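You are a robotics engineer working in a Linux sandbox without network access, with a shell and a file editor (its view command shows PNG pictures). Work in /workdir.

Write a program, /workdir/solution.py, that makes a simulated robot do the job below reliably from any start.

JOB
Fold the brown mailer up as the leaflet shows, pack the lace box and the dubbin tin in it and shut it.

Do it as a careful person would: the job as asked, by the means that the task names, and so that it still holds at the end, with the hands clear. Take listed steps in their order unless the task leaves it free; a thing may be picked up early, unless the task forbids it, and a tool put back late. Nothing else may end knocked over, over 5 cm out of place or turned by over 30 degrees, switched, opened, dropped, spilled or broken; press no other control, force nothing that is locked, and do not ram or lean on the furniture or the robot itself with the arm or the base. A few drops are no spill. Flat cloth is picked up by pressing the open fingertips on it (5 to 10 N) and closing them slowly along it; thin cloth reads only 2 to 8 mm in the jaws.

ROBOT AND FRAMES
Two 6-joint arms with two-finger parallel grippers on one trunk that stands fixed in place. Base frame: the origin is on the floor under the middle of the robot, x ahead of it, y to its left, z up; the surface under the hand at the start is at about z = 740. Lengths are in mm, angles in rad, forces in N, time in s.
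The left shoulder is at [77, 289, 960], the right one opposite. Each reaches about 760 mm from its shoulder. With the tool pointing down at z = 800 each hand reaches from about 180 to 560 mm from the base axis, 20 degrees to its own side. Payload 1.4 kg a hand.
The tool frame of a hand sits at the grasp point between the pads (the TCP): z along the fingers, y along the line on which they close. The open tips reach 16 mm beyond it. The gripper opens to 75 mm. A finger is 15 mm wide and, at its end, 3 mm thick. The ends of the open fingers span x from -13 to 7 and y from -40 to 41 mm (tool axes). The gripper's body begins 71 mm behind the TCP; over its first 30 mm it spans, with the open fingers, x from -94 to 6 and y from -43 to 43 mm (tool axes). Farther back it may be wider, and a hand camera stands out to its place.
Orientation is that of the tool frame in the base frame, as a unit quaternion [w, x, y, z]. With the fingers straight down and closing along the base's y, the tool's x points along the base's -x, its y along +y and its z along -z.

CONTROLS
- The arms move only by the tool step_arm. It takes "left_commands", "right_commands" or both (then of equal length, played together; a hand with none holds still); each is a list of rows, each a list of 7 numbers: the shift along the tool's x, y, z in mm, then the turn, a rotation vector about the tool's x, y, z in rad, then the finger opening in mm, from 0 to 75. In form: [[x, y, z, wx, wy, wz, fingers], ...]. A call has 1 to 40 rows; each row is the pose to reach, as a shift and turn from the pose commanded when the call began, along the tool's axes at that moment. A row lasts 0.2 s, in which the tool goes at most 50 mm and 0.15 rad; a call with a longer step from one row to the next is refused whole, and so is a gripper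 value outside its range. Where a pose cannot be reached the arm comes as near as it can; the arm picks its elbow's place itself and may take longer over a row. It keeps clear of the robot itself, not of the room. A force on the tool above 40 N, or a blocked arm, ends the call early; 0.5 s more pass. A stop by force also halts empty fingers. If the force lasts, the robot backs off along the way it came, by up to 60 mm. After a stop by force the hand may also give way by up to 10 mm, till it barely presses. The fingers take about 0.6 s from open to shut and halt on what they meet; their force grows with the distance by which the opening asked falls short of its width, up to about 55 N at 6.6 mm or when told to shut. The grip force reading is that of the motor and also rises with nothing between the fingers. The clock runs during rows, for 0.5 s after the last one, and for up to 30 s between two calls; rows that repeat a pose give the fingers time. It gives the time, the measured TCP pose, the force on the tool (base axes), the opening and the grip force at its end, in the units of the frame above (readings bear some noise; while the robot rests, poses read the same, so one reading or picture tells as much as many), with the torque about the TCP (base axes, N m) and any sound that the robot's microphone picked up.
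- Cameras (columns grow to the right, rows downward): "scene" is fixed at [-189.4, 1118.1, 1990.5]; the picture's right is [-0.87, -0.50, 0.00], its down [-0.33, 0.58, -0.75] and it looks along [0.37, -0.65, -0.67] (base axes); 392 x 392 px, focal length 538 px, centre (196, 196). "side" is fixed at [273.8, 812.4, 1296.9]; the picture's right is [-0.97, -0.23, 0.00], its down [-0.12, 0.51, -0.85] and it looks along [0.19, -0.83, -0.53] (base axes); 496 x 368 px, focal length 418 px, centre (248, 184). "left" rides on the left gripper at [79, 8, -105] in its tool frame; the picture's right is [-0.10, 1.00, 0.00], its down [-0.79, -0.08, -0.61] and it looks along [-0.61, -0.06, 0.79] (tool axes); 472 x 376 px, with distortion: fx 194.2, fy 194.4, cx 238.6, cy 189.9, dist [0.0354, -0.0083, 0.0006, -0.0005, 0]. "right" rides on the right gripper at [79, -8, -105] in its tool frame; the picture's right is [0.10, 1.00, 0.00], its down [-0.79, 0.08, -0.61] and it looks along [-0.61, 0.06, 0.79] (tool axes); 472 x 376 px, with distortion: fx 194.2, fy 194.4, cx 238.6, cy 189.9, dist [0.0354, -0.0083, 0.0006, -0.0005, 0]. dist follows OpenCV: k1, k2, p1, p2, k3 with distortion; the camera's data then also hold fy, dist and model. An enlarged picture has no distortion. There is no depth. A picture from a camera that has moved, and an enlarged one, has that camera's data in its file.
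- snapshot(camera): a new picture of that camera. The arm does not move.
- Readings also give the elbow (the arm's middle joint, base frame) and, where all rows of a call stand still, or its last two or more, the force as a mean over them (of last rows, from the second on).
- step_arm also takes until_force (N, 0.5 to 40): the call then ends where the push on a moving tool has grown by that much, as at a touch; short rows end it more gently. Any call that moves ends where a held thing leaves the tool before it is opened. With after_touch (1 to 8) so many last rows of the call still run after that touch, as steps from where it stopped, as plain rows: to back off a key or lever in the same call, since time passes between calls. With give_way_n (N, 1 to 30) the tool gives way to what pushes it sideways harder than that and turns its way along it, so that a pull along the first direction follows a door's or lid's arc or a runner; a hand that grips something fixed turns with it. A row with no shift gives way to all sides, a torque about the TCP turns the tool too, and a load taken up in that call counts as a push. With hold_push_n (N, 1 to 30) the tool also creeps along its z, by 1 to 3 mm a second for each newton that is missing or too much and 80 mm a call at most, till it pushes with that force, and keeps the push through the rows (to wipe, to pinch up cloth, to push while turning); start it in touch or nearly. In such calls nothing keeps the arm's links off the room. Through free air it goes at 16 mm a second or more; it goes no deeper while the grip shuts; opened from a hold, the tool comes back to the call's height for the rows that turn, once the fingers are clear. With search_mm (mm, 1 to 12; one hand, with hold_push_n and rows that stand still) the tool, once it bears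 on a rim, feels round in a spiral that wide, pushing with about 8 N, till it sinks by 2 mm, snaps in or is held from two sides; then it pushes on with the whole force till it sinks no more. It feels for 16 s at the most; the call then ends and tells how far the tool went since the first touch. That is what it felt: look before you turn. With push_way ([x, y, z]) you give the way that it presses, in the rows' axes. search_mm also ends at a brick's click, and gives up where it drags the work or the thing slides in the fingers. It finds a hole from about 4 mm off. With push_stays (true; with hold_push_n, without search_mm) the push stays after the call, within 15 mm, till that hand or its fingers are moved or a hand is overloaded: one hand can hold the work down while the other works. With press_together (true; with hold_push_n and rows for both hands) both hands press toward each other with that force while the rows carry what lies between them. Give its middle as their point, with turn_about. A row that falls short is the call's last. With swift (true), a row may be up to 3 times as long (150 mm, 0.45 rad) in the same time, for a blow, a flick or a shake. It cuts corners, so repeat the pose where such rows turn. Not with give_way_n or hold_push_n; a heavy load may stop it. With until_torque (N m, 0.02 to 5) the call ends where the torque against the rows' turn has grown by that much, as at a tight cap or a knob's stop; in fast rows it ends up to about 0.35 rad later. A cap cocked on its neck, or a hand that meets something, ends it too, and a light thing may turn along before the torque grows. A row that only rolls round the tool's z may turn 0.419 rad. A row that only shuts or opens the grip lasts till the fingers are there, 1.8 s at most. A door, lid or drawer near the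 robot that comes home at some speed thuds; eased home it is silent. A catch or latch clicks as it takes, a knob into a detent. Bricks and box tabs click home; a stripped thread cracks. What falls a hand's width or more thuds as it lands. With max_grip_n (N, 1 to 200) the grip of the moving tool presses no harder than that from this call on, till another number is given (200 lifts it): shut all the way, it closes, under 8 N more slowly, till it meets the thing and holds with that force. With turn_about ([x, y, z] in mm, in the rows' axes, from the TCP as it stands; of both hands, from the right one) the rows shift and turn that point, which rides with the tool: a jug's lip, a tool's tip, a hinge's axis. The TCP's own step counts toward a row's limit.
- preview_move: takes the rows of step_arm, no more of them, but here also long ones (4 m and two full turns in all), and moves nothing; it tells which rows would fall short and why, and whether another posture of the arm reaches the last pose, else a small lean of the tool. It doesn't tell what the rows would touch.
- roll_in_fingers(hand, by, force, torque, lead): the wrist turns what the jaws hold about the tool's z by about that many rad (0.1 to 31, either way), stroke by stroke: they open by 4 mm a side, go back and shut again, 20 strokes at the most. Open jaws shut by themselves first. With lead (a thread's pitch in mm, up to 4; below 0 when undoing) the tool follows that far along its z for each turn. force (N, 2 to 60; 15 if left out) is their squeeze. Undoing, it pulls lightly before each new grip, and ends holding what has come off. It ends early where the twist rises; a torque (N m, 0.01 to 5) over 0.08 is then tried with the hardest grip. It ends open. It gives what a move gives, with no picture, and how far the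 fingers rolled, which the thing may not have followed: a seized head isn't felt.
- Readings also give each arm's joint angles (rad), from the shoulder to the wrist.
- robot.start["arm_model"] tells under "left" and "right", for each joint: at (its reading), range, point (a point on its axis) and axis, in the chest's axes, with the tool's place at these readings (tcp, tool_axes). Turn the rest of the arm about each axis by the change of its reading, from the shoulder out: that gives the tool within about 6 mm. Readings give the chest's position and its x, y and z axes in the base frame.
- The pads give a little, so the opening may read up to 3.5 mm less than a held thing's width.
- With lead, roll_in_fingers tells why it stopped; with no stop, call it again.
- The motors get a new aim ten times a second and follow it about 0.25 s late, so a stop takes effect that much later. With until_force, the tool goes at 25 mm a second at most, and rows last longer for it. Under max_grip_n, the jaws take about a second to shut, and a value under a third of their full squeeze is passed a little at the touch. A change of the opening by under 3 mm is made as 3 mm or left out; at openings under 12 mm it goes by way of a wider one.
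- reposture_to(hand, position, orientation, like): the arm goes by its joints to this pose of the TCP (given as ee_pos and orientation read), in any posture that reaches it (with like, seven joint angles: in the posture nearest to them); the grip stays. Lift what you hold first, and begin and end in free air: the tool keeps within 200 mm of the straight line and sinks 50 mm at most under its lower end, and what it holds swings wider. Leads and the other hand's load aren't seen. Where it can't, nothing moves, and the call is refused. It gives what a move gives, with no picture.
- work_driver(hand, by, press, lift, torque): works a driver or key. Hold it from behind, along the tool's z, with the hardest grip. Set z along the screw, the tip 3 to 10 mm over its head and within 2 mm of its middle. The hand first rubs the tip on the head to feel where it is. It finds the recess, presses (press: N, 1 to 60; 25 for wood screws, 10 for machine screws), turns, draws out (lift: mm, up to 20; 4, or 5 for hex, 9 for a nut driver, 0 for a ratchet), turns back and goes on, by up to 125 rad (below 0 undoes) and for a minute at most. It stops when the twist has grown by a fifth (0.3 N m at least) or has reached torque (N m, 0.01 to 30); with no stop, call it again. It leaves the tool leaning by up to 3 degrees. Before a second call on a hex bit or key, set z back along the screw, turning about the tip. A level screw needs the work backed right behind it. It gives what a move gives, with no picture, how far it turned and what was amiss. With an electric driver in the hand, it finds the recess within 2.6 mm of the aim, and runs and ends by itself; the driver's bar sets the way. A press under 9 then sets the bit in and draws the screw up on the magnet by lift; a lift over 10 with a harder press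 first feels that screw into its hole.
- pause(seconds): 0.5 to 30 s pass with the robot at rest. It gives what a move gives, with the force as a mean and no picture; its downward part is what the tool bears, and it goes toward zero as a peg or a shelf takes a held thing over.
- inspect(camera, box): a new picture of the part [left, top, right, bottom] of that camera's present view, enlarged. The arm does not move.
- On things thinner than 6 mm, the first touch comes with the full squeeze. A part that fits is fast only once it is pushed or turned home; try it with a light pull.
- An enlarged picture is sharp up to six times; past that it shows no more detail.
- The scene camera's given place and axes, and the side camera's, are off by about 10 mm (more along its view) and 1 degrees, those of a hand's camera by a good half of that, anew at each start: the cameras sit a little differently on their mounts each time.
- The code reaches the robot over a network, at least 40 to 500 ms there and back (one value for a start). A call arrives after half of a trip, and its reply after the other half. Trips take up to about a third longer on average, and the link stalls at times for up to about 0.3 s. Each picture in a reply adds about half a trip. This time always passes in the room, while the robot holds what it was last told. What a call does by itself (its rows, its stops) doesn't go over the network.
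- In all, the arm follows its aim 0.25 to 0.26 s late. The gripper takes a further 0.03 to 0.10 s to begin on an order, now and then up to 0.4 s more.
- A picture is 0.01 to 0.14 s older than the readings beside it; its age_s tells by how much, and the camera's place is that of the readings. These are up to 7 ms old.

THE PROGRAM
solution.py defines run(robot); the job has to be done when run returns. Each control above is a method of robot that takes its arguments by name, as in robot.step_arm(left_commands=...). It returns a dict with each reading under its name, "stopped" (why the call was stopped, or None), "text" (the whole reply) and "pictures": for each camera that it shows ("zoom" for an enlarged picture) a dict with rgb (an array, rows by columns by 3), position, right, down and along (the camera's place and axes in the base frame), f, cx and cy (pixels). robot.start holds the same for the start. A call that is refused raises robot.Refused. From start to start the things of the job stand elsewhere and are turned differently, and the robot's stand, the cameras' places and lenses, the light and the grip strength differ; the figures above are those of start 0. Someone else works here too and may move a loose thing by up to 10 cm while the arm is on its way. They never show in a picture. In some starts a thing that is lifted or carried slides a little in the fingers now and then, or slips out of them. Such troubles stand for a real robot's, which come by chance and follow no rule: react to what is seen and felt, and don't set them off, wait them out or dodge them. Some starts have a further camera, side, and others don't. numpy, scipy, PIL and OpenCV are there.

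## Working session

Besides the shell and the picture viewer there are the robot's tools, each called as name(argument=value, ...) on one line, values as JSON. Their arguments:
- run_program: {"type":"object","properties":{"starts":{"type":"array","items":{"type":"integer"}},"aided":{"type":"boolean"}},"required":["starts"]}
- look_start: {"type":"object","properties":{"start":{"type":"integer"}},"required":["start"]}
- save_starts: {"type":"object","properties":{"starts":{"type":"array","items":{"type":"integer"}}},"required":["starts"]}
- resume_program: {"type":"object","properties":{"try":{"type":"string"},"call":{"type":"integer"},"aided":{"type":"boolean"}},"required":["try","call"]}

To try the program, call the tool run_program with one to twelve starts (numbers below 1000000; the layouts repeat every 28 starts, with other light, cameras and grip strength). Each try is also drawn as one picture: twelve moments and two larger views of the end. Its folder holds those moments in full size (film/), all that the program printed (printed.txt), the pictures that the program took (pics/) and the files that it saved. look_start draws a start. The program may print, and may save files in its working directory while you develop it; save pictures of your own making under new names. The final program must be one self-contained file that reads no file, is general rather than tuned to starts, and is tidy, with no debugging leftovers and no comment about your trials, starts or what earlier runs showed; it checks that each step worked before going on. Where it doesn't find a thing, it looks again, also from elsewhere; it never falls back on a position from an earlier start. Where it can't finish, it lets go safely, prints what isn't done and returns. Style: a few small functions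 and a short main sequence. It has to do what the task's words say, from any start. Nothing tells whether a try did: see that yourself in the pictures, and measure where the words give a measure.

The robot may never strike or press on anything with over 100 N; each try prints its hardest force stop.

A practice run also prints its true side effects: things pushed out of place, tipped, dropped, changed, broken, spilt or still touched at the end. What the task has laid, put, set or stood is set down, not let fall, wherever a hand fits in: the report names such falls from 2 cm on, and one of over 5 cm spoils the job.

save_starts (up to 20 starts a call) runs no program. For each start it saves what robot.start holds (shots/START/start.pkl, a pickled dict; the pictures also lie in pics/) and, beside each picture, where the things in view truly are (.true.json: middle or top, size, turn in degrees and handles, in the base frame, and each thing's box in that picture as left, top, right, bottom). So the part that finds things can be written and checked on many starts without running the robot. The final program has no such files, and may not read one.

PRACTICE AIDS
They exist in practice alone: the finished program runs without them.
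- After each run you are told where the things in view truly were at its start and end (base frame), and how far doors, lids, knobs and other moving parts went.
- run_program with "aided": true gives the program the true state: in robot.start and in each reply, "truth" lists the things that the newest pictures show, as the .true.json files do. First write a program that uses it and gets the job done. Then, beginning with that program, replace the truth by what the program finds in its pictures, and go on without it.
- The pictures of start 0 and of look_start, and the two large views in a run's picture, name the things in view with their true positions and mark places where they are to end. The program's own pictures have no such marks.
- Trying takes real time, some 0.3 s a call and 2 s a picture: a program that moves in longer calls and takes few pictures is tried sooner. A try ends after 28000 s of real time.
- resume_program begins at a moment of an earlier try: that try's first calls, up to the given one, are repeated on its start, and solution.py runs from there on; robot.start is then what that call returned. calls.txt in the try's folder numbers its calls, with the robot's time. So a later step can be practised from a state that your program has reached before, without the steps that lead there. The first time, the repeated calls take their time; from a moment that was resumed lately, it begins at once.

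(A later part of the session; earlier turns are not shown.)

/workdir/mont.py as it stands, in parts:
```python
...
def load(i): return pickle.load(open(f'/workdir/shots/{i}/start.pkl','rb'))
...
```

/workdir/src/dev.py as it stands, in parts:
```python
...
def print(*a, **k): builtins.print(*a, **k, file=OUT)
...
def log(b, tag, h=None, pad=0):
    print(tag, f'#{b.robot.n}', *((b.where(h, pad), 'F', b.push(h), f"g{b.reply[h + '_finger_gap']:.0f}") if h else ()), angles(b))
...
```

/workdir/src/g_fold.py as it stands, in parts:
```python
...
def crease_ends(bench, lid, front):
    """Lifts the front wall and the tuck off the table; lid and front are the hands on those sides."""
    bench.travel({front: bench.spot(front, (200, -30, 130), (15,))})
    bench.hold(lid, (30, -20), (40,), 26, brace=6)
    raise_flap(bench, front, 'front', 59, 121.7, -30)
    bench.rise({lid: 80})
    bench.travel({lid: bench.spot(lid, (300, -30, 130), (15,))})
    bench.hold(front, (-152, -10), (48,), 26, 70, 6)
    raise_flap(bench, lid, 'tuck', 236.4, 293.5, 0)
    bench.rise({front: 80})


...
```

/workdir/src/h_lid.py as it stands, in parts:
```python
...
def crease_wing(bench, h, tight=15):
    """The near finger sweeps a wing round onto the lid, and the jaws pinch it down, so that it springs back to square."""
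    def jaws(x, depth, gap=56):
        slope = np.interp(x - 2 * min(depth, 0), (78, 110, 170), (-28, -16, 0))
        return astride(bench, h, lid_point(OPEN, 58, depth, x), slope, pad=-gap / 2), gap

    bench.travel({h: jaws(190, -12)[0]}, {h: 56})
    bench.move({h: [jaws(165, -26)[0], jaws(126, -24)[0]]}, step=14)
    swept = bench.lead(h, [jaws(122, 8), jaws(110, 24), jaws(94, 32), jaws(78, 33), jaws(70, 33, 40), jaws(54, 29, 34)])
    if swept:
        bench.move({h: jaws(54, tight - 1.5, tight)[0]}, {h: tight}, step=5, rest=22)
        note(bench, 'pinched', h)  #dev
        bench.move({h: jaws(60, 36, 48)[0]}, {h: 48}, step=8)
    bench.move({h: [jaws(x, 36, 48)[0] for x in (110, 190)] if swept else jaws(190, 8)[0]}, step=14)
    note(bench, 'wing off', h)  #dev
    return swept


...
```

```bash
cd /workdir && cat src/f_bench.py
```

```text
# ---------------------------------------------------------------- working on the mailer

class Bench(Rig):
    """The arms and the mailer. Places are measured from the middle of the mailer's floor, along those of its axes
    that point most nearly to the moving hand's own side (x) and away from the robot (y)."""

    def __init__(self, robot):
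        super().__init__(robot)
        self.M, self.angles, self.series, self.seen = on_table([400, 50, 0]), {}, [], []
        self.near = self.far = None

    @property
    def frame(self):
        return self.M @ pose(R=rz(-90 - 90 * round(heading(self.M) / 90)))

    @property
    def lid_hand(self):
        """The hand on whose side the lid lies."""
        return 'left' if abs(heading(self.M)) < 90 else 'right'

    def spot(self, h, p, tilt, force=(0, 0, 0), pad=0.):
        """The pose that puts the fingertips, or the pad this far outward of their middle, at p, pressing with this force."""
        point = np.array([0, pad * SIDE[h], 0])
        T = self.frame @ hand(h, p, *tilt) @ pose(-point)
        return self.arms[h].pressing(T, self.frame[:3, :3] @ (np.array(force) * [-SIDE[h], 1, 1]), point)

    def where(self, h, pad=0.):
        return apply(inv(self.frame) @ self.at(h), (0, pad * SIDE[h], 0)) * [-SIDE[h], 1, 1]

    def push(self, h):
        """The force with which the hand pushes."""
        return self.force(h) @ self.frame[:3, :3] * [SIDE[h], -1, -1]

    def travel(self, poses, gaps=None):
        """Swings the hands through free air."""
        self.move({h: self.arms[h].swing(self.arms[h].target(), T) for h, T in poses.items()}, gaps, step=45, turn=.14)
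        for h in poses:
            if self.arms[h].adrift:
                self.resettle(h)

    def rise(self, heights):
        self.move({h: above(self.at(h), up) for h, up in heights.items()}, step=20)

    def hold(self, h, p, tilt, newtons, height=50, brace=0):
        """Comes down on the card and pins it to the table."""
        p = np.array([*p, 0.][:3])
        self.travel({h: self.spot(h, p + [0, 0, height], tilt)}, {h: 0})
        self.move({h: self.spot(h, p + [0, 0, 12], tilt)}, step=20)
        for n in np.arange(0, newtons + 10, 3.):
            self.move({h: self.spot(h, p + [0, 0, 3], tilt, (-brace * n / newtons, 0, -n))}, step=4)
            if -self.push(h)[2] > newtons - 2:
                break
        if -self.push(h)[2] < newtons / 3:
            raise Failed('the mailer could not be pinned to the table')

    def lead(self, h, stages, near=3., most=12):
        """Leads the hand through stages (pose, gap), making up for the lag of the soft arm, unless it meets a firm stop."""
        lag = np.zeros(3)
        for T, gap in stages:
            for _ in range(3):
                self.move({h: pose(lag) @ T}, {h: gap}, step=8, turn=.08)
                miss = (T - self.at(h))[:3, 3]
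                if norm(self.push(h)) > most:
                    return False
                if norm(miss) < near:
                    break
                lag = np.clip(lag + .7 * miss, -14, 14)
            log(self, f'lead lag{lag}', h)  #dev
        return True

    def views(self, cameras):
        return [(c, self.eye(c)) for c in map(self.look, cameras)]

    def measure(self, hands, doubt=None, near=600):
        """Updates the mailer's place and the doubted crease angles from the hands' cameras; gives the views."""
        views = self.views(hands)
        self.M, self.angles = fit_mailer(views, self.M, self.angles, doubt or {}, near)
        return views

    def survey(self, doubt=None, out=200):
        """Takes both hands to the sides and measures the mailer from there, anew if it has shifted."""
        for _ in tries(4, 'the mailer is not to be seen in the shape that it should have by now'):
            self.travel({h: self.spot(h, (out, -30, 130), (15,)) for h in SIDE})
            self.seen, before = self.views(SIDE), self.M
            self.M, self.angles = fit_mailer(self.seen, relocate(self.seen, self.M, self.angles), self.angles, doubt or {})
            log(self, f'  survey {self.M[:2, 3]} {heading(self.M):.1f} {[(k, round(self.angles[k])) for k in doubt or {}]} {likeness(self.seen, self.M, self.angles)[1]:.2f}')  #dev
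            if norm((self.M - before)[:2, 3]) < 30 and likeness(self.seen, self.M, self.angles)[1] < .25:
                return

    def shows(self, name, *rivals):
        """Whether the last survey shows this panel at its supposed angle rather than at any of the rival ones."""
        scores = [likeness(self.seen, self.M, {**self.angles, name: a})[0] for a in (self.angles[name], *rivals)]
        print('   shows', name, np.array(scores[1:]) - scores[0])  #dev
        return scores[0] + 100 > max(scores)


def drag(bench, h, at, start, goal, newtons, height=45):
    """Slides a thing under one fingertip; at(place, height, force) gives the fingertip's poses."""
    line = np.linspace(start, goal, int(norm(goal - start) / 10) + 2)
    force = np.array([*(goal - start) / norm(goal - start) * .4, -1]) * newtons
    bench.travel({h: at(start, height)}, {h: 0})
    bench.move({h: [at(start, up) for up in (20, 6)] + [at(start, 0, force * [0, 0, k]) for k in (.1, .5, 1)] + [at(p, 0, force) for p in line] +
                [at(goal, 0, force * k) for k in (1, .6, .2)] + [at(goal, up) for up in (15, height)]}, step=40)


def pin(bench, h, p, up=0., force=(0, 0, 0)):
    """The leaning fingertip over the place p of the table, turned so that the hand stays in reach."""
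    swing = SIDE[h] * np.clip((p[0] - 380) * .3, -45, 30)
    return bench.arms[h].pressing(on_table([*p[:2], swing - 90]) @ hand(h, (0, 0, up), 40), np.array(force))


def slide(bench, shift):
    start = apply(bench.M, (0, 20, 0))[:2]
    h = 'left' if start[1] + shift[1] / 2 > 0 else 'right'
    bench.travel({h: pin(bench, h, start, 45), OTHER[h]: aside(OTHER[h])})
    drag(bench, h, partial(pin, bench, h), start, start + shift, 10)
    bench.M = pose((*shift, 0)) @ bench.M


def best_stroke(M, turn, near, far):
    """The hand and the arc along which it can turn the blank the farthest by pushing one of its edges."""
    best = (0, 0)
    for p, n in zip(*rim(OUTLINE, 8)):
        lever, start = np.sign(turn) * np.cross(n, p)[2], p + 12 * n
        if lever > 90 and cv2.pointPolygonTest(OUTLINE.astype(np.float32), tuple(start[:2]), True) < -11:
            arc = np.array([rz(a) @ M[:3, :3] @ start for a in np.linspace(0, turn + np.sign(turn) * 750 / lever, int(abs(turn) / 3) + 4)])
            x, y, _ = (arc + M[:3, 3]).T
            for h, s in SIDE.items():
                fine = (x > max(190, near + 12)) & (x < min(563, far - 60)) & (np.hypot(x - 60, y - 300 * s) < 560)
                count = np.cumprod(fine & (s * arc[:, 1] > np.interp(abs(arc[:, 0]), (60, 130, 190), (100, 70, 30)))).sum()
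                if (count, lever) > best[:2]:
                    best = count, lever, h, arc[:count] + M[:3, 3]
    return best[2:]


def swivel(bench, turn):
    """Turns the flat blank about one fingertip, which pins its middle, by pushing an edge with the other."""
    h, arc = best_stroke(bench.M, turn, bench.near, bench.far)
    o, middle = OTHER[h], bench.M[:3, 3]

    def at(p, up, force=(0, 0, 0)):
        T = on_table([*p[:2], -90]) @ hand(h, (0, 0, up), 8, np.interp(p[0], (190, 260, 400, 550), (-28, -10, 0, 30)), 35)
        return bench.arms[h].pressing(T, np.array(force))

    pull = np.gradient(arc, axis=0)
    pull = 3 * pull / norm(pull, axis=1)[:, None] - [0, 0, 3]
    pushes = [at(arc[0], up) for up in (25, 10, 2, -3)] + [at(p, -3, f) for p, f in zip(arc[[0, *range(len(arc))]], [(0, 0, -3), *pull])]
    pins = [pin(bench, o, middle, up) for up in (20, 6)] + [pin(bench, o, middle, 0, (0, 0, -n)) for n in np.minimum(7, 1 + 3 * np.arange(len(pushes) - 2))]
    bench.travel({h: at(arc[0], 50), o: pin(bench, o, middle, 40)}, {h: 0, o: 0})
    bench.move({h: pushes + [at(arc[-1], up) for up in (-3, -3, 10, 50)], o: pins + [pins[-1]] + [pin(bench, o, middle, up) for up in (0, 15, 50)]}, step=45)


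def lookout(bench, h, out=150):
    """A pose beside the mailer from which the hand's camera sees it."""
    x, y = np.clip(bench.M[:2, 3], [340, -60], [420, 120])
    return on_table([x, y, -90]) @ hand(h, (out, -30, 130), 15)


def find_blank(bench):
    """Finds the flat blank with the hands' cameras; failing that, from farther off and with the scene camera too."""
    for out, cameras in ((150, SIDE), (280, [*SIDE, 'scene'])):
        bench.travel({h: lookout(bench, h, out) for h in SIDE})
        views = bench.views(cameras)
        M, share = search_blank(views)
        print(f'   blank {share:.2f}', M[:2, 3], heading(M))  #dev
        if share > .45:
            bench.M = fit_mailer(views[:2], M, {}, {})[0] if bench.series else M
            return
    raise Failed('the flat mailer is not to be seen')


VIEWS = [((110, -40, 130), 0, 0, 0), ((60, 10, 90), 35, 0, 0), ((30, -30, 90), 45, 0, 70), ((60, -20, 110), 10, 25, 100),
         ((40, -60, 100), 0, 35, 40), ((90, 0, 80), 20, -15, 20), ((110, 20, 90), 20, 0, -50), ((20, 0, 70), 25, -5, 40)]


def aside(h):
    return pose((320, SIDE[h] * 380, 920), DOWN)


def sight_blank(bench, h):
    """Views of the flat blank from several sides."""
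    arm, views = bench.arms[h], []
    middle = on_table([*np.clip(bench.M[:2, 3], [370, -60], [430, 110]), -90])
    for T in (middle @ hand(h, *view) for view in VIEWS):
        if arm.solve(T)[1] > .08:
            bench.move({h: arm.swing(arm.target(), T)}, step=40, rest=2)
            c = bench.look(h)
            E = bench.eye(c)
            M = search_blank([(c, E)], heading(bench.M) + np.arange(-8, 9, 4))[0]
            fit = (M is not None and fit_outline(c, inv(E) @ M)) or fit_outline(c, inv(E) @ bench.M)
            views += [(c, *fit)] if fit else []
    bench.travel({h: aside(h)})
    return views


def take_bearings(bench):
    """Calibrates the arms and their cameras on the flat blank, and sees how much room the table has."""
    for _ in tries(3, 'the cameras could not be calibrated on the flat mailer'):
        bench.travel({h: aside(h) for h in SIDE}, {h: 75 for h in SIDE})
        left, right = sight_blank(bench, 'left'), sight_blank(bench, 'right')
        if min(len(left), len(right)) >= 3:
            M, misses = calibrate(bench, bench.series + [left + right])
            print('   bearings', len(left), len(right), M[:2, 3], heading(M), misses)  #dev
            if np.mean(misses < 2.5) > .75:
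                bench.series.append([view for view, miss in zip(left + right, misses) if miss < 2.5])
                bench.M = M if misses.max() < 2.5 else calibrate(bench, bench.series)[0]
                bench.near, bench.far = free_stretch([(c, bench.eye(c)) for views in bench.series for c, _, _ in views])
                return
        find_blank(bench)


def lay_out(bench):
    """Brings the flat blank between the hands with its lid to one side, keeping it off the leaflet."""
    s = SIDE[bench.lid_hand]
    for _ in tries(16, 'the flat mailer would not slide into place'):
        turn = wrap(90 - 90 * s - heading(bench.M))
        extent = max((OUTLINE @ rz(heading(bench.M) + a)[0, :2]).max() for a in np.linspace(0, turn, 20))
        shift = [np.clip(bench.far - 18 - extent, 280 if abs(turn) > 20 else 332, 370), -40 * s] - bench.M[:2, 3]
        log(bench, f'lay {shift} {turn:.0f} far {bench.far} near {bench.near}')  #dev
        if norm(shift) > (14 if abs(turn) < 5 else 40) or shift[0] < -15:
            slide(bench, shift)
        elif abs(turn) >= 5:
            swivel(bench, turn)
        else:
            return
        find_blank(bench)


def polar(hinge, r, angle, under=0., y=0.):
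    """The point of a flap that is r from its hinge (x, z) and so far under it, and the way in which the flap rises."""
    s, c = np.sin(np.radians(angle)), np.cos(np.radians(angle))
    return np.array([hinge[0] + r * c + under * s, y, hinge[1] + r * s - under * c]), np.array([-s, 0, c])


def prise(bench, h, hinge, edge, y, lean, push):
    """The pad of the outer finger pushes a flap's edge toward its hinge and carries it up, till it slips off."""
    def at(p, force=(0, 0, 0)):
        return bench.spot(h, p, (lean,), force, 37.5)

    def arc(angle):
        p, up = polar((hinge, low), edge - hinge, angle, y=y)
        return at(p, up * min(4, angle / 4) + np.array([-up[2], 0, up[0]]) * push * (1 - angle / 150))

    bench.travel({h: at((edge + 9, y, 45))}, {h: 75})
    bench.move({h: [at((edge + 9, y, z)) for z in (20, 8, 3, -1, -3)]})
    for z in (-6, -8, -10, -12):
        bench.move({h: at((edge + 9, y, z))}, step=2, rest=1)
        if bench.push(h)[2] < -3:
            break
    low = bench.where(h, 37.5)[2]
    bench.move({h: [at((edge, y, low), (-4, 0, -3)), at((edge, y, low), (-push, 0, -3))]}, step=5)
    log(bench, f'  low {z} {low:.1f}', h, 37.5)  #dev
    for first in (0, 18, 36):
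        bench.move({h: [arc(first + angle) for angle in (6, 12, 18)]}, step=3.5)
        p = bench.where(h, 37.5)
        print('   arc', first + 18, p, bench.push(h))  #dev
        if np.hypot(p[0] - hinge, p[2] - low) < edge - hinge - 12:
            break
    bench.move({h: [at(p + [2, 0, 0]), at((edge + 12, y, p[2] + 5)), at((edge + 20, y, 70))]}, step=15)


def raise_flap(bench, h, name, hinge, edge, y):
    """Creases a flap that lies flat, until the fingertips fit under it."""
    for k in tries(10, f'the {name} flap would not come off the table'):
        bench.travel({h: bench.spot(h, (edge - 25, -10, 85), (40, 20))}, {h: 0})
        bench.angles[name] = 8 * (k > 0)
        bench.measure((h,), {name: 11} if k else {}, 260)
        if bench.angles[name] > (10.5 if k == 1 else 8):
            return
        prise(bench, h, hinge, edge, y, *((8, 24) if k % 2 == 0 else (30, 14)))
```

```bash
cd /workdir && cat src/i_pack.py && cat src/dev.py && cat src/x_res.py src/x_all.py
```

```text
# ---------------------------------------------------------------- packing

SEARCH = [((360, -60, 200), 0, 15, 0), ((280, -50, 210), 0, 0, -50), ((440, -50, 250), 0, 15, 50), ((150, -70, 220), 0, 0, 0), ((360, -50, 210), 0, 0, 0)]


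def find_item(bench, item):
    """Looks for the item from one place after another."""
    h = item['hand']
    for view in SEARCH:
        bench.travel({h: on_table([400, 0, -90]) @ hand(h, *view)}, {h: 75})
        c = bench.look(h)
        X = see_item(c, bench.eye(c), item)
        if X is not None:
            return X
    raise Failed(f'the {item["name"]} is not to be seen')


def grasp_pose(bench, item, X):
    """The easiest grasp of the item, if there is one. In and beside the folded mailer the camera is on the outside."""
    def ease(T):
        return min(arm.ease(T), arm.ease(above(T, 60)), .4) - .03 * abs(arm.solve(T)[0][5])

    arm, out = bench.arms[item['hand']], abs(apply(inv(bench.M), X[:3, 3])[0])
    grasps = [X @ pose((0, 0, 4), rz(turn) @ DOWN) for turn in item['turns']]
    if bench.angles and out < 190:
        return max(grasps, key=lambda T: T[1, 0] * arm.s) @ pose(R=ry(-35 * (out > 90)))
    T = max(grasps, key=ease)
    return T if ease(T) > .06 else None


def draw_in(bench, item, X):
    """Slides an item that lies too near or too far for a grasp."""
    def at(p, up, force=(0, 0, 0)):
        x, y = p - (60, 300 * SIDE[h])
        tip = np.interp(np.hypot(x, y), (170, 330, 480, 620), (-18, 0, 18, 42))
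        return bench.arms[h].pressing(on_table([*p, np.degrees(np.arctan2(y, x)) - 90]) @ hand(h, (0, 0, 14 + up), 0, tip, 20), np.array(force))

    h, start = item['hand'], X[:2, 3]
    drag(bench, h, at, start, start + 140 * (item['waits'] - start) / norm(item['waits'] - start), 6)


def holds(bench, item):
    return 12 < bench.gap(item['hand']) < item['width'] + 7


def take(bench, item, T, gap):
    """Comes down over the item and closes on it; tells whether it is held."""
    h = item['hand']
    if bench.lead(h, [(above(T, up), gap) for up in (25, 0)], 2):
        bench.move({}, {h: 0}, rest=7, max_grip_n=item['squeeze'])
        return holds(bench, item)


def let_go(bench, item, height):
    h = item['hand']
    bench.move({}, {h: item['width'] + 14}, rest=3, max_grip_n=200)
    T = bench.arms[h].target()
    bench.move({h: [above(T, 10), above(T, TABLE + height - T[2, 3])]}, step=20)


def pick(bench, item, X):
    """Takes the item off the table, looking again from just above it."""
    h = item['hand']
    for _ in tries(8, f'the {item["name"]} could not be picked up'):
        T = grasp_pose(bench, item, X)
        if T is None:
            draw_in(bench, item, X)
            X = find_item(bench, item)
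            continue
        bench.travel({h: above(T, 70)}, {h: 75})
        X = see_item(*bench.views((h,))[0], item)
        note(bench, f'pick {T[:2, 3]} {None if X is None else (X[:2, 3], round(heading(X)))} ' + things(bench))  #dev
        X = find_item(bench, item) if X is None else X
        T = grasp_pose(bench, item, X)
        if T is not None and norm((T - bench.at(h))[:2, 3]) < 22 and abs(heading(inv(T) @ bench.at(h))) < 35:
            if take(bench, item, T, 75):
                return bench.move({h: above(bench.arms[h].target(), 13)}, step=7)
            let_go(bench, item, 75)


def clear_away(bench, item):
    """Sets the item down to one side, unless it is there already; gives its pose there."""
    h = item['hand']
    for _ in tries(5, f'the {item["name"]} could not be moved out of the way'):
        X = find_item(bench, item)
        if abs(X[1, 3]) > 420:
            return X
        pick(bench, item, X)
        R = bench.arms[h].target()[:3, :3]
        T = pose((*item['waits'], TABLE + 4), rz(45 * SIDE[h]) @ R if R[2, 2] > -.9 else DOWN)
        if not bench.move({h: above(T, 13)}, step=20) and holds(bench, item):
            bench.move({h: above(T, -1)}, step=5, rest=1)
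        let_go(bench, item, 65)


def over_box(bench, h, x, z):
    """A place on the way into the mailer; it passes in front of the lid's wing."""
    return bench.spot(h, (x, np.interp(z, (35, 85), (1, -19)), z), (0, 0, 90))


def carry_over(bench, item):
    """Carries the held item over the side wall; gives how far off the middle of the pads it sits, or None if it is lost."""
    h = item['hand']
    if bench.move({h: [over_box(bench, h, 260, 13), over_box(bench, h, 215, 85)]}, step=20, rest=1) or not holds(bench, item):
        return None
    X = see_item(*bench.views((h,))[0], item, bench.at(h)[2, 3] - 4, .3)
    seat = 0 if X is None else np.clip(apply(inv(bench.at(h)), X[:3, 3])[0], -30, 30)
    log(bench, f'seat {seat} {X is None} ' + things(bench), h)  #dev
    if bench.move({h: over_box(bench, h, item['way'][0] - seat, 85)}, rest=1) or not holds(bench, item):
        return None
    bench.measure((h,))
    bench.lead(h, [(over_box(bench, h, item['way'][0] - seat, z), 0) for z in (70, 32)], 2, 8)
    return seat


def set_in(bench, item, seat):
    """Lowers the held item to the mailer's floor, at its place there."""
    h = item['hand']
    bench.lead(h, [(over_box(bench, h, x - seat, 11), 0) for x in item['way']], 1.5, 8)
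    bench.move({h: above(bench.arms[h].target(), -8)}, step=4, rest=1)


def look_inside(bench, item):
    """The item's pose in the mailer's frame, if it lies in the mailer."""
    h = item['hand']
    bench.move({h: [bench.spot(h, (15, -22, 172), (12, 10, 90)), bench.spot(h, (15, -8, 172), (12, 10))]}, {h: 75})
    X = see_item(*bench.measure((h,))[0], item, TABLE + CARD, .3)
    log(bench, f'inside {None if X is None else (apply(inv(bench.M), X[:3, 3]), round(heading(inv(bench.M) @ X)))} ' + things(bench))  #dev
    bench.move({h: bench.spot(h, (200, -30, 172), (12, 10))})
    return inv(bench.M) @ X if X is not None and (abs(apply(inv(bench.M), X[:3, 3])[:2]) < [88, 55]).all() else None


def pack(bench, item):
    """Sets the item in the mailer; one that ends where the wings or the tuck must come down is set anew."""
    h, inside = item['hand'], None
    for _ in tries(6, f'the {item["name"]} is not at its place in the mailer'):
        if inside is None:
            pick(bench, item, clear_away(bench, item))
            seat = carry_over(bench, item)
        else:
            T = grasp_pose(bench, item, bench.M @ inside)
            bench.move({h: [bench.spot(h, (x, -25, 150), (12, 10, 90)) for x in (200, 40)] + [above(T, 120), above(T, 70)]}, {h: item['width'] + 14})
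            seat = 0 if take(bench, item, T, item['width'] + 14) else None
        if seat is not None:
            set_in(bench, item, seat)
        let_go(bench, item, 148)
        inside = look_inside(bench, item)
        bench.survey()
        square_up(bench)
        if inside is not None:
            corners, (low, high) = apply(inside, item['corners'])[:, :2], item['room']
            if (corners > low).all() and (corners < high).all():
                return
import pickle, os, time
np.set_printoptions(precision=1, suppress=True, linewidth=200)
LOG = []
import builtins, io
OUT = io.StringIO()
def print(*a, **k): builtins.print(*a, **k, file=OUT)
job = run
class Spy:
    def __init__(s, robot): s.robot = robot; s.start = robot.start; s.Refused = robot.Refused; s.truth = {}; s.fresh = {}; s.n = 0
    def __getattr__(s, name):
        def f(**kw):
            r = getattr(s.robot, name)(**kw); s.n += 1
            if r.get('truth'): s.fresh = {t['name'].replace('brown mailer ', ''): t for t in r['truth']}; s.truth.update(s.fresh)
            if r.get('stopped') and 'until_force' not in kw: print('STOP', s.n, r['stopped'])
            for l in r['text'].split('\n'):
                if any(k in l for k in ('sound', 'short', 'heard')): print('  #', s.n, l[:230])
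            LOG.append(dict(n=s.n, name=name, r={k: v for k, v in r.items() if k not in ('text', 'pictures')}))
            return r
        return f
_play = Rig.play
def play(self, rows, options):
    r = _play(self, rows, options); LOG[-1]['cmd'] = {h: a.command.copy() for h, a in self.arms.items()}; LOG[-1]['gap'] = {h: a.gap for h, a in self.arms.items()}; LOG[-1]['M'] = getattr(self, 'M', None); LOG[-1]['angles'] = dict(self.angles); return r
Rig.play = play
def tipview(rig, h, w=45):
    return rig.robot.inspect(camera=h, box=[238 - int(w * 1.25), 170 - w, 238 + int(w * 1.25), 170 + w])['pictures']['zoom']
def short(n): return ''.join(w[0] for w in n.split())
def angles(rig):
    T = getattr(rig.robot, 'fresh', {}); m = T.get('brown mailer', {})
    return f"M{m.get('centre')},{m.get('yaw')},t{m.get('tilt')} " + ' '.join(f"{short(n)}={t['now']:.0f}" for n, t in sorted(T.items(), key=lambda v: short(v[0])) if 'now' in t and abs(t['now']) > .5)
def show(rig, tag='', M=None, hands=SIDE):
    I = inv(M) if M is not None else np.eye(4); o = []
    for h in hands:
        T = rig.at(h); C = rig.arms[h].target()
        o.append(f"{h[0]} p{(I@T)[:3,3]} e{I[:3,:3]@(T-C)[:3,3]} F{I[:3,:3]@rig.force(h)} g{rig.reply[h+'_finger_gap']}")
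    print(f"{tag} #{rig.robot.n}", ' | '.join(o))
def zoom(rig, cam, P, rad):
    c = FIXED[cam]
    u = pixels(c, apply(inv(camera_pose(c)), P)); w = rad * c['f'] / norm(P - c['position']); H, W = c['rgb'].shape[:2]
    box = [int(np.clip(v, 0, m)) for v, m in zip([u[0] - w * W / H, u[1] - w, u[0] + w * W / H, u[1] + w], (W, H, W, H))]
    return rig.robot.inspect(camera=cam, box=box)['pictures']['zoom']
def peek(rig, M, tag='', cam='side', rad=150, at=(0, 0, 40)):
    zoom(rig, cam, apply(M, at), rad); print(tag, f'#{rig.robot.n}', angles(rig))
def true_M(robot):
    m = [t for t in robot.start['truth'] if t['name'] == 'brown mailer'][0]
    return on_table([*m['centre'][:2], m['yaw']])
def save(rig, **kw):
    pickle.dump(dict(log=LOG, arms={h: dict(vars(a)) for h, a in rig.arms.items()}, fixed=FIXED, gains=rig.gains, room=(rig.near, rig.far), **kw), open('log.pkl', 'wb'))
import signal, hashlib, traceback
def _dog(*a): raise RuntimeError('watchdog')
def key(robot): return hashlib.md5(repr([robot.start['left_ee_pos'], robot.start['right_ee_pos'], robot.start['pictures']['scene']['position']]).encode()).hexdigest()[:8]
FIXED = {}
def run(robot):
    try: signal.signal(signal.SIGVTALRM, _dog); signal.setitimer(signal.ITIMER_VIRTUAL, 900)
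    except Exception as e: print('no watchdog', e)
    G = {}; FIXED.update({c: v for c, v in robot.start.get('pictures', {}).items() if c in ('scene', 'side')})
    try: main(Spy(robot), G)
    except Exception: print('\n'.join(l for l in traceback.format_exc().split('\n') if 'File' in l or l[:1] != ' ')[-500:])
    if 'rig' in G: save(G['rig'], M=G.get('M'))
    open('out.txt', 'w').write(OUT.getvalue()); builtins.print('\n'.join(l[:150] for l in OUT.getvalue().split('\n')[-4:]))
def resume(robot, G, run, n):
    import glob
    d = pickle.load(open(glob.glob(f'/workdir/runs/{run}*')[0] + '/log.pkl', 'rb')); e = [e for e in d['log'] if 'cmd' in e and e['n'] <= n][-1]
    rig = G['rig'] = Bench.__new__(Bench); rig.robot = robot; rig.reply = e['r']; rig.arms = {}; robot.n = n; LOG.extend(v for v in d['log'] if v['n'] <= n)
    for h in SIDE:
        a = rig.arms[h] = Arm.__new__(Arm); vars(a).update(d['arms'][h]); a.command = e['cmd'][h]; a.gap = e.get('gap', {h: a.gap})[h]; a.adrift = False
    rig.gains = d.get('gains') or {k: np.ones(3) for k in ('left', 'right', 'scene', 'side')}; rig.near, rig.far = d.get('room', (250, 740)); rig.series = [[]]
    FIXED.update(d.get('fixed') or pickle.load(open('/workdir/shots/0/start.pkl', 'rb'))['pictures']); M = G['M'] = rig.M = d['M'] if e.get('M') is None else e['M']
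    rig.angles = dict(e.get('angles', {})); rig.clicks = 0
    return rig, M
_look = Rig.look
def look(self, cam):
    c = _look(self, cam); LOG[-1].update(pic={k: (np.clip(v, 0, 255).astype(np.uint8) if k == 'rgb' else v) for k, v in c.items() if k != 'shades'}, eye=self.eye(c), M=self.M, angles=dict(self.angles)); return c
Rig.look = look
def rep(rig, tag, h, pad=0, look=True):
    if look: rig.look(h)
    print(tag, f'#{rig.robot.n}', rig.where(h, pad), 'F', rig.push(h), angles(rig) if look else '')
def seen(rig, hands, doubt=None, near=600):
    t = time.process_time(); s = rig.measure(hands, doubt, near)
    print(f'  seen #{rig.robot.n}', rig.M[:2, 3], f'{heading(rig.M):.1f} s={s:.1f}', {short(k): round(v) for k, v in rig.angles.items()}, f'{time.process_time()-t:.1f}s', '| true', angles(rig))
L, R = 'left', 'right'
def park(b, hands=SIDE, x=150): b.travel({h: b.spot(h, (x, -30, 130), (15,)) for h in hands})
PEEK = [0]
def note(b, tag, h=None, pad=0):
    if PEEK[0]:
        zoom(b, 'side' if 'side' in FIXED else 'scene', apply(b.M, (0, 10, 60)), PEEK[0])
    print(tag, f'#{b.robot.n}', *((b.where(h, pad), 'F', b.push(h), f"g{b.reply[h + '_finger_gap']:.0f}") if h else ()), angles(b) if hasattr(b.robot, 'fresh') else '')

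def log(b, tag, h=None, pad=0):
    print(tag, f'#{b.robot.n}', *((b.where(h, pad), 'F', b.push(h), f"g{b.reply[h + '_finger_gap']:.0f}") if h else ()), angles(b))
def things(b):
    T = b.robot.truth; m = T.get('brown mailer')
    if not m: return ''
    I = inv(on_table([*m['centre'][:2], m['yaw']]))
    return ' '.join(f"{n[:3]}{T[n]['centre']},{T[n]['yaw']},t{T[n]['tilt']} inM{apply(I, T[n]['centre'])}" for n in ('lace box', 'dubbin tin') if n in b.robot.fresh)
_measure = Bench.measure
def measure(self, hands, doubt=None, near=600):
    v = _measure(self, hands, doubt, near)
    print(f'  seen #{self.robot.n}', self.M[:2, 3], f'{heading(self.M):.1f}', {short(k): round(self.angles[k]) for k in doubt or {}}, '| true', angles(self)); return v
Bench.measure = measure
def seen(rig, *a): return rig.measure(*a)
def side14(b):
    h = 'right'
    b.angles.update({'right inner': 26, 'back': 88, 'front': 89, 'lid': -30})
    raise_side(b, h); print('met', roll_side(b, h), b.clicks)
CASES = [('071_start14', 324, side14), ('071_start10', 549, shut)]
def main(robot, G):
    for run, n, fn in CASES:
        d = pickle.load(open(f'/workdir/runs/{run}/log.pkl', 'rb'))
        ts = [e['r']['time'] for e in d['log'] if e['n'] <= n and 'time' in e['r']]
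        if abs(ts[-1] - robot.start.get('time', 0)) < 60:
            b, M = resume(robot, G, run, n)
            fn(b); print('END', things(b)); return
    print('no case', robot.start.get('time'))
def main(robot, G):
    b = G['rig'] = Bench(robot)
    for step in STEPS:
        print('==', step.__name__, robot.n, round(b.reply['time']), f'cpu {time.process_time():.0f}'); step(b)
    print('END', robot.n, round(b.reply['time']), things(b))
```

```bash
cd /workdir && for r in runs/07[16]_start*; do echo -n "$r: "; grep -E '^(wing off|tuck off|inside|nudged|lid (-20|0|15|30|45|60))' $r/out.txt | grep -oE '^(wing off|tuck off|inside|nudged|lid -?[0-9]+)|[lr]lw=[0-9]+' | tr '\n' ' ' | sed 's/wing off/W/g; s/tuck off/T/; s/inside/I/g; s/nudged/N/g; s/lid /L/g; s/llw=//g; s/rlw=/\//g; s/ \//\//g' | cut -c1-220; echo; done
```

```text
runs/071_start10: N N/1 W 93 W/93 T/93 I 92/93 I 92/93 N 92/93 L-20 92/93 L0 92/93 L15 92/93 L30 92/93 L45 92/93 L60 92/93 N 92/93 L-20 92/93 L0 92/93 L15 92/93 L30 92/93 L45 92/93 L60 92/93 N 92/93 L-20 92/93 L0 92/93 L15 92/93 L30 92/93

runs/071_start11: N N/1 W 90 W/94 T/94 I 87/94 I 87/94 N 87/94 L-20 87/94 L0 87/94 L15 87/94 L30 87/94 L45 89/94 L60 89/94 

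runs/071_start12: N N/1 W 94 W/93 T I 92/93 I 92/93 N 92/93 L-20 92/93 L0 92/93 L15 92/93 L30 92/93 L45 92/93 L60 92/93 N 92/93 L-20 92/93 L0 92/93 L15 92/93 L30 92/93 L45 92/93 L60 92/93 N 92/93 L-20 92/93 L0 92/93 L15 92/93 L30 92/93 L4

runs/071_start13: N N/1 W 94 W/94 T I 92/94 I 92/94 N 92/94 L-20 92/94 L0 92/94 L15 92/94 L30 92/94 L45 92/94 L60 92/94 N 92/94 L-20 92/94 L0 92/94 L15 92/94 L30 92/94 L45 92/94 L60 92/94 

runs/071_start14: N N/1 N N/1 N N/1 N N/1 N N/1 

runs/071_start18: N N/1 W 94 W/93 T/93 I 92/93 I 92/93 N 92/93 L-20 92/93 L0 92/93 L15 92/93 L30 92/93 L45 92/93 L60 92/93 N 93/93 L-20 93/93 L0 93/93 L15 93/93 L30 93/93 L45 93/93 L60 93/93 

runs/071_start19: N N/1 W 94 W T/94 I 91/94 I 91/94 N 91/94 L-20 91/94 L0 91/94 L15 91/94 L30 91/94 L45 91/94 L60 91/94 

runs/071_start20: N N/1 W 93 W/92 T I 91/92 I 91/92 N 91/92 L-20 91/92 L0 91/92 L15 91/92 L30 91/92 L45 91/92 L60 91/92 N 92/92 L-20 92/92 L0 92/92 L15 92/92 L30 92/92 L45 92/92 L60 92/92 

runs/071_start23: N N/1 W 94 W/90 T I 89/90 I 89/90 N 89/90 L-20 89/90 L0 89/90 L15 89/90 L30 89/90 L45 89/90 L60 89/90 N 89/90 L-20 89/90 L0 89/90 L15 89/90 L30 89/90 L45 89/90 L60 89/90 N 89/90 L-20 89/90 L0 89/90 L15 89/90 L30 89/90 L4

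runs/071_start4: N N/1 W 93 W/93 T/93 I 92/93 I 92/93 N 92/93 L-20 92/93 L0 92/93 L15 92/93 L30 92/93 L45 92/93 L60 92/93 N 93/92 L-20 93/92 L0 93/92 L15 93/92 L30 93/92 L45 93/92 L60 93/92 

runs/071_start6: N N/2 W 93 W/93 T/93 I 91/93 I 91/93 N 91/93 L-20 91/93 L0 91/93 L15 91/93 L30 91/93 L45 91/93 L60 91/93 N 91/93 L-20 91/93 L0 91/93 L15 91/93 L30 91/93 L45 91/93 L60 91/93 N 91/93 L-20 91/93 L0 91/93 L15 91/93 L30 91/93

runs/071_start7: N N/1 W 93 W T I 93/94 I 93/94 N 93/94 L-20 93/94 L0 93/94 L15 93/94 L30 93/94 L45 93/94 L60 93/94 

runs/076_start25: N N/1 W 94 W/90 T I 91/90 I 91/90 N 91/90 L-20 91/90 L0 91/90 L15 91/90 L30 91/90 L45 91/90 L60 91/90 

runs/076_start28: N N/1 W 93 W T I 93/95 I 93/95 N 93/95 L-20 93/95 L0 93/95 L15 93/95 L30 93/95 L45 93/95 L60 93/95 

runs/076_start29: N N/1 W 93 W/94 T/94 I 94/94 I 93/94 N 93/94 L-20 93/94 L0 93/94 L15 93/94 L30 93/94 L45 93/94 L60 93/94 

runs/076_start30: N N/1 W 93 W T/93 I 92/93 I 92/93 N 92/93 L-20 92/93 L0 92/93 L15 92/93 L30 92/93 L45 92/93 L60 92/93 

runs/076_start31: N N/1 W 93 W/93 T/93 I 90/93 I 90/93 N 90/93 L-20 90/93 L0 90/93 L15 90/93 L30 90/93 L45 90/93 L60 90/93 

runs/076_start33: N N/2 W 89 W/93 T/93 I 84/93 I 84/93 N 84/93 L-20 84/93 L0 84/93 L15 84/93 L30 85/93 L45 84/93 L60 84/93 N/74 

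runs/076_start38: N N/1 W 94 W/94 T/94 I 91/94 I 92/94 I 92/94 N 92/94 L-20 92/94 L0 92/94 L15 92/94 L30 92/94 L45 92/94 L60 92/94 

runs/076_start42: N N/1 W 93 W T I 91/93 I 91/93 N 91/93 L-20 91/93 L0 91/93 L15 91/93 L30 91/93 L45 91/93 L60 91/93 

runs/076_start43: N N/1 W 93 W/93 T I 90/93 I 90/93 N 90/93 L-20 90/93 L0 90/93 L15 90/93 L30 90/93 L45 90/93 L60 90/93 

runs/076_start44: N N/1 W 93 W/92 T/92 I 93/92 I 93/92 N 93/92 L-20 93/92 L0 93/92 L15 93/92 L30 93/92 L45 93/92 L60 93/92 

runs/076_start45: N N/1 W W/94 T/94 I 89/94 I 89/94 N 89/94 L-20 89/94 L0 89/94 L15 89/94 L30 89/94 L45 89/94 L60 89/94 

runs/076_start50: N N/1 W 94 W/93 T I 91/93 I 91/93 N 91/93 L-20 91/93 L0 91/93 L15 91/93 L30 91/93 L45 91/93 L60 91/93 
```

```bash
cd /workdir && cat > wing.py <<'E'
import pickle, sys, numpy as np
np.set_printoptions(precision=0, suppress=True)
run, a, b = sys.argv[1], int(sys.argv[2]), int(sys.argv[3])
d = pickle.load(open(f'runs/{run}/log.pkl', 'rb'))
for e in d['log']:
    if a <= e['n'] <= b:
        T = {t['name'].replace('brown mailer ', ''): t for t in e['r'].get('truth') or []}
        print(e['n'], e['name'], {k: T[k]['now'] for k in T if 'wing' in k or k == 'lid'}, e['r'].get('right_ee_pos'), e['r'].get('right_finger_gap'), e['r'].get('left_ee_pos'))
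E
python3 wing.py 076_start33 794 812; grep -n -B12 -A3 'wing off' runs/076_start33/out.txt | cut -c1-170 | head -22;  grep -A12 '== crease_lid' runs/076_start50/out.txt | cut -c1-150
```

```text
794 snapshot {'left lid wing': 89.0, 'right lid wing': 93.1} None None None
795 step_arm {'right lid wing': 93.1, 'lid': -28.3} [357.4, -11.7, 843.3] 38.8 [353.0, 205.5, 888.6]
796 snapshot {'right lid wing': 93.1, 'lid': -28.3} None None None
797 step_arm {'right lid wing': 93.1, 'lid': -28.3} [367.9, -14.9, 828.9] 38.8 [353.0, 205.5, 888.6]
798 step_arm {'right lid wing': 93.1, 'lid': -28.3} [370.5, -13.8, 830.8] 38.8 [353.0, 205.5, 888.6]
799 step_arm {'right lid wing': 93.1, 'lid': -28.3} [371.5, -12.8, 831.7] 38.8 [353.0, 205.5, 888.6]
800 step_arm {'lid': -29.0, 'right lid wing': 93.1} [385.1, -14.9, 793.4] 38.8 [353.0, 205.5, 888.6]
801 step_arm {'lid': -29.7, 'right lid wing': 93.1} [387.9, -11.5, 794.2] 38.8 [353.0, 205.5, 888.6]
802 step_arm {'lid': -29.7, 'right lid wing': 93.1} [381.5, -16.7, 770.0] 38.8 [353.0, 205.5, 888.6]
803 step_arm {'lid': -29.8} [385.7, -13.2, 771.7] 38.8 [353.0, 205.5, 888.6]
804 step_arm {'lid': -29.8} [386.9, -11.6, 772.6] 38.8 [353.0, 205.5, 888.6]
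805 step_arm {'lid': -30.9} [390.7, -6.9, 768.1] 38.8 [352.9, 205.5, 888.6]
806 step_arm {'lid': -31.1} [391.6, -5.9, 767.5] 53.9 [352.9, 205.5, 888.6]
807 step_arm {'right lid wing': 93.1, 'lid': -31.0, 'left lid wing': 84.1} [385.6, -11.5, 900.1] 53.9 [352.9, 205.5, 888.6]
808 step_arm {'right lid wing': 93.1, 'lid': -31.0, 'left lid wing': 84.1} [375.1, -5.9, 931.1] 74.9 [352.9, 205.5, 888.5]
809 snapshot {'right lid wing': 93.1, 'lid': -31.0, 'left lid wing': 84.1} None None None
810 step_arm {'left lid wing': 84.1, 'right lid wing': 93.1} [363.2, -199.8, 933.6] 74.9 [352.9, 205.5, 888.5]
811 step_arm {'left lid wing': 84.1, 'right lid wing': 93.1} [363.0, -202.1, 888.2] 74.9 [355.7, 203.7, 888.8]
812 snapshot {'left lid wing': 84.1, 'right lid wing': 93.1} None None None
172-side 2 clicks #694 [200.6 -12.5 129.6] F [ 0.8 -0.1  1.5] g0 M[390.0, 3.0, 741.0],-89.0,t0 bw=89 fw=89 lbe=90 lfe=90 liw=88 low=90 lwt=91 rbe=90 rfe=90 riw=86 row=90 
173-  survey [371.4   1.4] -89.5 [('lid', -32)] 0.01 #698 M[390.0, 3.0, 741.0],-89.0,t0 lbe=90 lfe=90 liw=88 low=90 lwt=91 rbe=90 rfe=90 riw=86 rlw=1 row=90 rwt=93
174-   shows left outer [-5830 -3715 -1506]
175-== crease_lid 698 1180 cpu 35
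176-lead lag[ 3.6 -8.1  6.2] #713 [120.8 102.3 109.7] F [-1.9  1.4  0.2] g56 M[391.0, 2.0, 741.0],-89.0,t0 bw=90 fw=89 lbe=90 lfe=90 liw=88 llw=47 low=90 rbe=90 rfe=90 ri
177-lead lag[-3.4 -5.7  9.3] #716 [108.2  93.6 116.1] F [-1.7 -3.2  1.2] g56 M[391.0, 2.0, 741.0],-89.0,t0 bw=90 fw=89 lfe=90 liw=88 llw=54 low=90 lwt=91 rbe=90 rfe=90 ri
178-lead lag[-1.  -6.5  7.5] #718 [ 95.1  80.6 118.2] F [-2.3  2.2 -0.2] g56 M[391.0, 2.0, 741.0],-89.0,t0 bw=90 fw=89 l=-25 lbe=90 liw=88 llw=84 lwt=91 rbe=90 rfe=90 riw
179-lead lag[ 1.2 -5.5  5.5] #720 [ 76.8  79.  116.1] F [-0.9  2.3 -0. ] g56 M[391.0, 2.0, 741.0],-89.0,t0 bw=90 fw=89 l=-34 lbe=90 liw=88 llw=107 lwt=91 rbe=90 rfe=90 ri
180-lead lag[ 1.2 -5.5  5.5] #721 [ 70.8  75.5 117.5] F [-2.1 -3.2  0.1] g40 M[391.0, 2.0, 741.0],-89.0,t0 bw=90 fw=89 l=-29 lbe=90 liw=88 llw=117 lwt=91 rbe=90 rfe=90 ri
181-lead lag[ 1.2 -5.5  5.5] #722 [ 55.9  74.7 116.5] F [-2.1 -0.6  0.5] g34 M[391.0, 2.0, 741.0],-89.0,t0 bw=90 fw=89 l=-27 lbe=90 llw=137 lwt=91 rbe=90 rfe=90 riw=86 ro
182-STOP 723 stopped in row 5 (left hand): the held thing left the tool; the commanded pose is now the measured one
183-pinched #724 [ 56.7  83.9 112.4] F [ 0.8 -0.5  0.1] g15 M[391.0, 2.0, 741.0],-89.0,t0 bw=91 fw=89 l=-29 lbe=90 llw=160 lwt=91 rbe=90 rfe=90 riw=86 row=90 rwt=93 tf=20
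184:wing off #726 [188.5  76.  129.4] F [-0.1 -1.6  1. ] g48 M[391.0, 2.0, 741.0],-89.0,t0 bw=91 fw=89 lbe=90 lfe=90 liw=88 llw=89 low=90 rbe=90 rfe=90 riw=86 row=90 rwt=
185-  survey [370.7   0.3] -89.4 [('lid', -30), ('tuck', 39)] 0.01 #730 M[391.0, 2.0, 741.0],-89.0,t0 lbe=90 lfe=90 liw=88 llw=89 low=90 lwt=91 rbe=90 rfe=90 riw=86 rlw=1
186-   shows left wing [-1262  -744]
187-lead lag[ 2.6  8.1 11.4] #745 [122.5 105.2 111. ] F [-2.   1.8  2.6] g56 M[391.0, 3.0, 741.0],-88.0,t0 bw=90 fw=89 lbe=90 lfe=90 liw=88 low=90 lwt=91 rfe=90 riw=86 rl
188-lead lag[-0.5  7.6 10.3] #747 [110.1  91.3 118.4] F [-2.6 -3.6 -0. ] g56 M[391.0, 4.0, 741.0],-88.0,t0 bw=90 fw=89 lbe=90 lfe=90 liw=88 low=90 lwt=91 rbe=90 rfe=90 ri
189-lead lag[-0.5  7.6 10.3] #748 [ 93.4  82.3 119.1] F [-1.9 -1.8 -0.2] g56 M[391.0, 4.0, 741.0],-88.0,t0 bw=90 fw=89 l=-25 lbe=90 lfe=90 liw=88 low=90 lwt=91 rbe=90 riw
190-lead lag[4.  4.7 6.4] #751 [ 77.5  81.3 114.8] F [-1.6 -0.6 -0.1] g56 M[391.0, 4.0, 741.0],-88.0,t0 bw=90 fw=89 l=-33 lbe=90 lfe=90 liw=88 low=90 lwt=91 rbe=90 riw=86
191-lead lag[2.5 6.1 7.9] #753 [ 70.7  74.8 117.7] F [-2.1 -2.3  0.9] g40 M[391.0, 4.0, 741.0],-88.0,t0 bw=90 fw=89 l=-28 lbe=90 lfe=90 liw=88 low=90 lwt=91 rbe=90 riw=86
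192-lead lag[2.5 6.1 7.9] #754 [ 54.1  77.2 118.5] F [-1.7 -0.7 -0.3] g34 M[391.0, 4.0, 741.0],-88.0,t0 bw=90 fw=90 l=-28 lbe=90 lfe=90 liw=88 low=90 lwt=91 rbe=90 rlw=13
193-pinched #755 [ 54.1  83.2 113.9] F [-1.  -2.4 -2.9] g14 M[391.0, 3.0, 741.0],-89.0,t0 bw=91 fw=90 l=-28 lbe=90 lfe=90 liw=88 low=90 lwt=91 rbe=90 rlw=160 rwt=93 tf=19
== crease_lid 432 776 cpu 28
lead lag[ 1.6 -6.4  4.2] #447 [120.3 102.2 110. ] F [-1.4  1.8  0.8] g56 M[390.0, -9.0, 741.0],-90.0,t0 bw=90 fw=89 lbe=90 lfe=90 liw=86 llw=44 low=90
lead lag[-4.  -5.5  5.4] #450 [109.6  93.1 115.3] F [-2.8 -3.   1.5] g56 M[390.0, -9.0, 741.0],-90.0,t0 bw=90 fw=89 lbe=90 lfe=90 liw=86 llw=52 lwt=94
lead lag[ 0.1 -3.6  2.8] #453 [ 93.   81.5 117.8] F [-1.3  1.9  1. ] g56 M[390.0, -9.0, 741.0],-90.0,t0 bw=90 fw=89 l=-26 lbe=90 liw=86 llw=86 lwt=94 
lead lag[ 0.1 -3.6  2.8] #454 [ 78.3  78.3 116.6] F [-1.5  2.3 -0.9] g56 M[390.0, -9.0, 741.0],-90.0,t0 bw=90 fw=89 l=-32 lbe=90 liw=86 llw=104 lwt=94
lead lag[ 0.1 -3.6  2.8] #455 [ 71.4  73.8 116.5] F [-2.5 -1.7  0.5] g40 M[390.0, -9.0, 741.0],-90.0,t0 bw=90 fw=89 l=-29 lbe=90 liw=86 llw=116 lwt=94
lead lag[-1.2 -3.7  4.5] #457 [ 53.5  76.8 118. ] F [ 0.5 -3.9  0.3] g32 M[390.0, -9.0, 741.0],-90.0,t0 bw=90 fw=89 l=-27 lbe=90 llw=140 lwt=94 rbe=90
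pinched #458 [ 55.   83.3 114.2] F [-0.1 -1.2  0.6] g14 M[390.0, -9.0, 741.0],-90.0,t0 bw=91 fw=89 l=-27 lbe=90 llw=163 lwt=94 rbe=90 rfe=90 riw=85 ro
wing off #460 [190.8  77.5 129.7] F [-0.1 -1.1 -0. ] g48 M[390.0, -9.0, 741.0],-90.0,t0 bw=91 fw=89 lbe=90 lfe=90 liw=86 llw=94 low=90 rbe=90 rfe=90 r
  survey [376.2 -14.8] -90.1 [('lid', -30), ('tuck', 27)] 0.02 #464 M[390.0, -9.0, 741.0],-90.0,t0 lbe=90 lfe=90 liw=86 llw=94 low=90 lwt=94 rbe=90 rf
   shows left wing [-1214  -762]
lead lag[-0.9  8.   6.6] #478 [121.8 104.5 111.3] F [-2.4  1.3  1.5] g56 M[391.0, -8.0, 741.0],-89.0,t0 bw=91 fw=90 lbe=90 lfe=90 liw=86 low=90 lwt=94
lead lag[-0.9  8.   6.6] #479 [109.4  92.1 115.9] F [-3.3 -3.5  1.3] g56 M[391.0, -8.0, 741.0],-89.0,t0 bw=91 fw=90 lbe=90 lfe=90 liw=86 low=90 lwt=94
```

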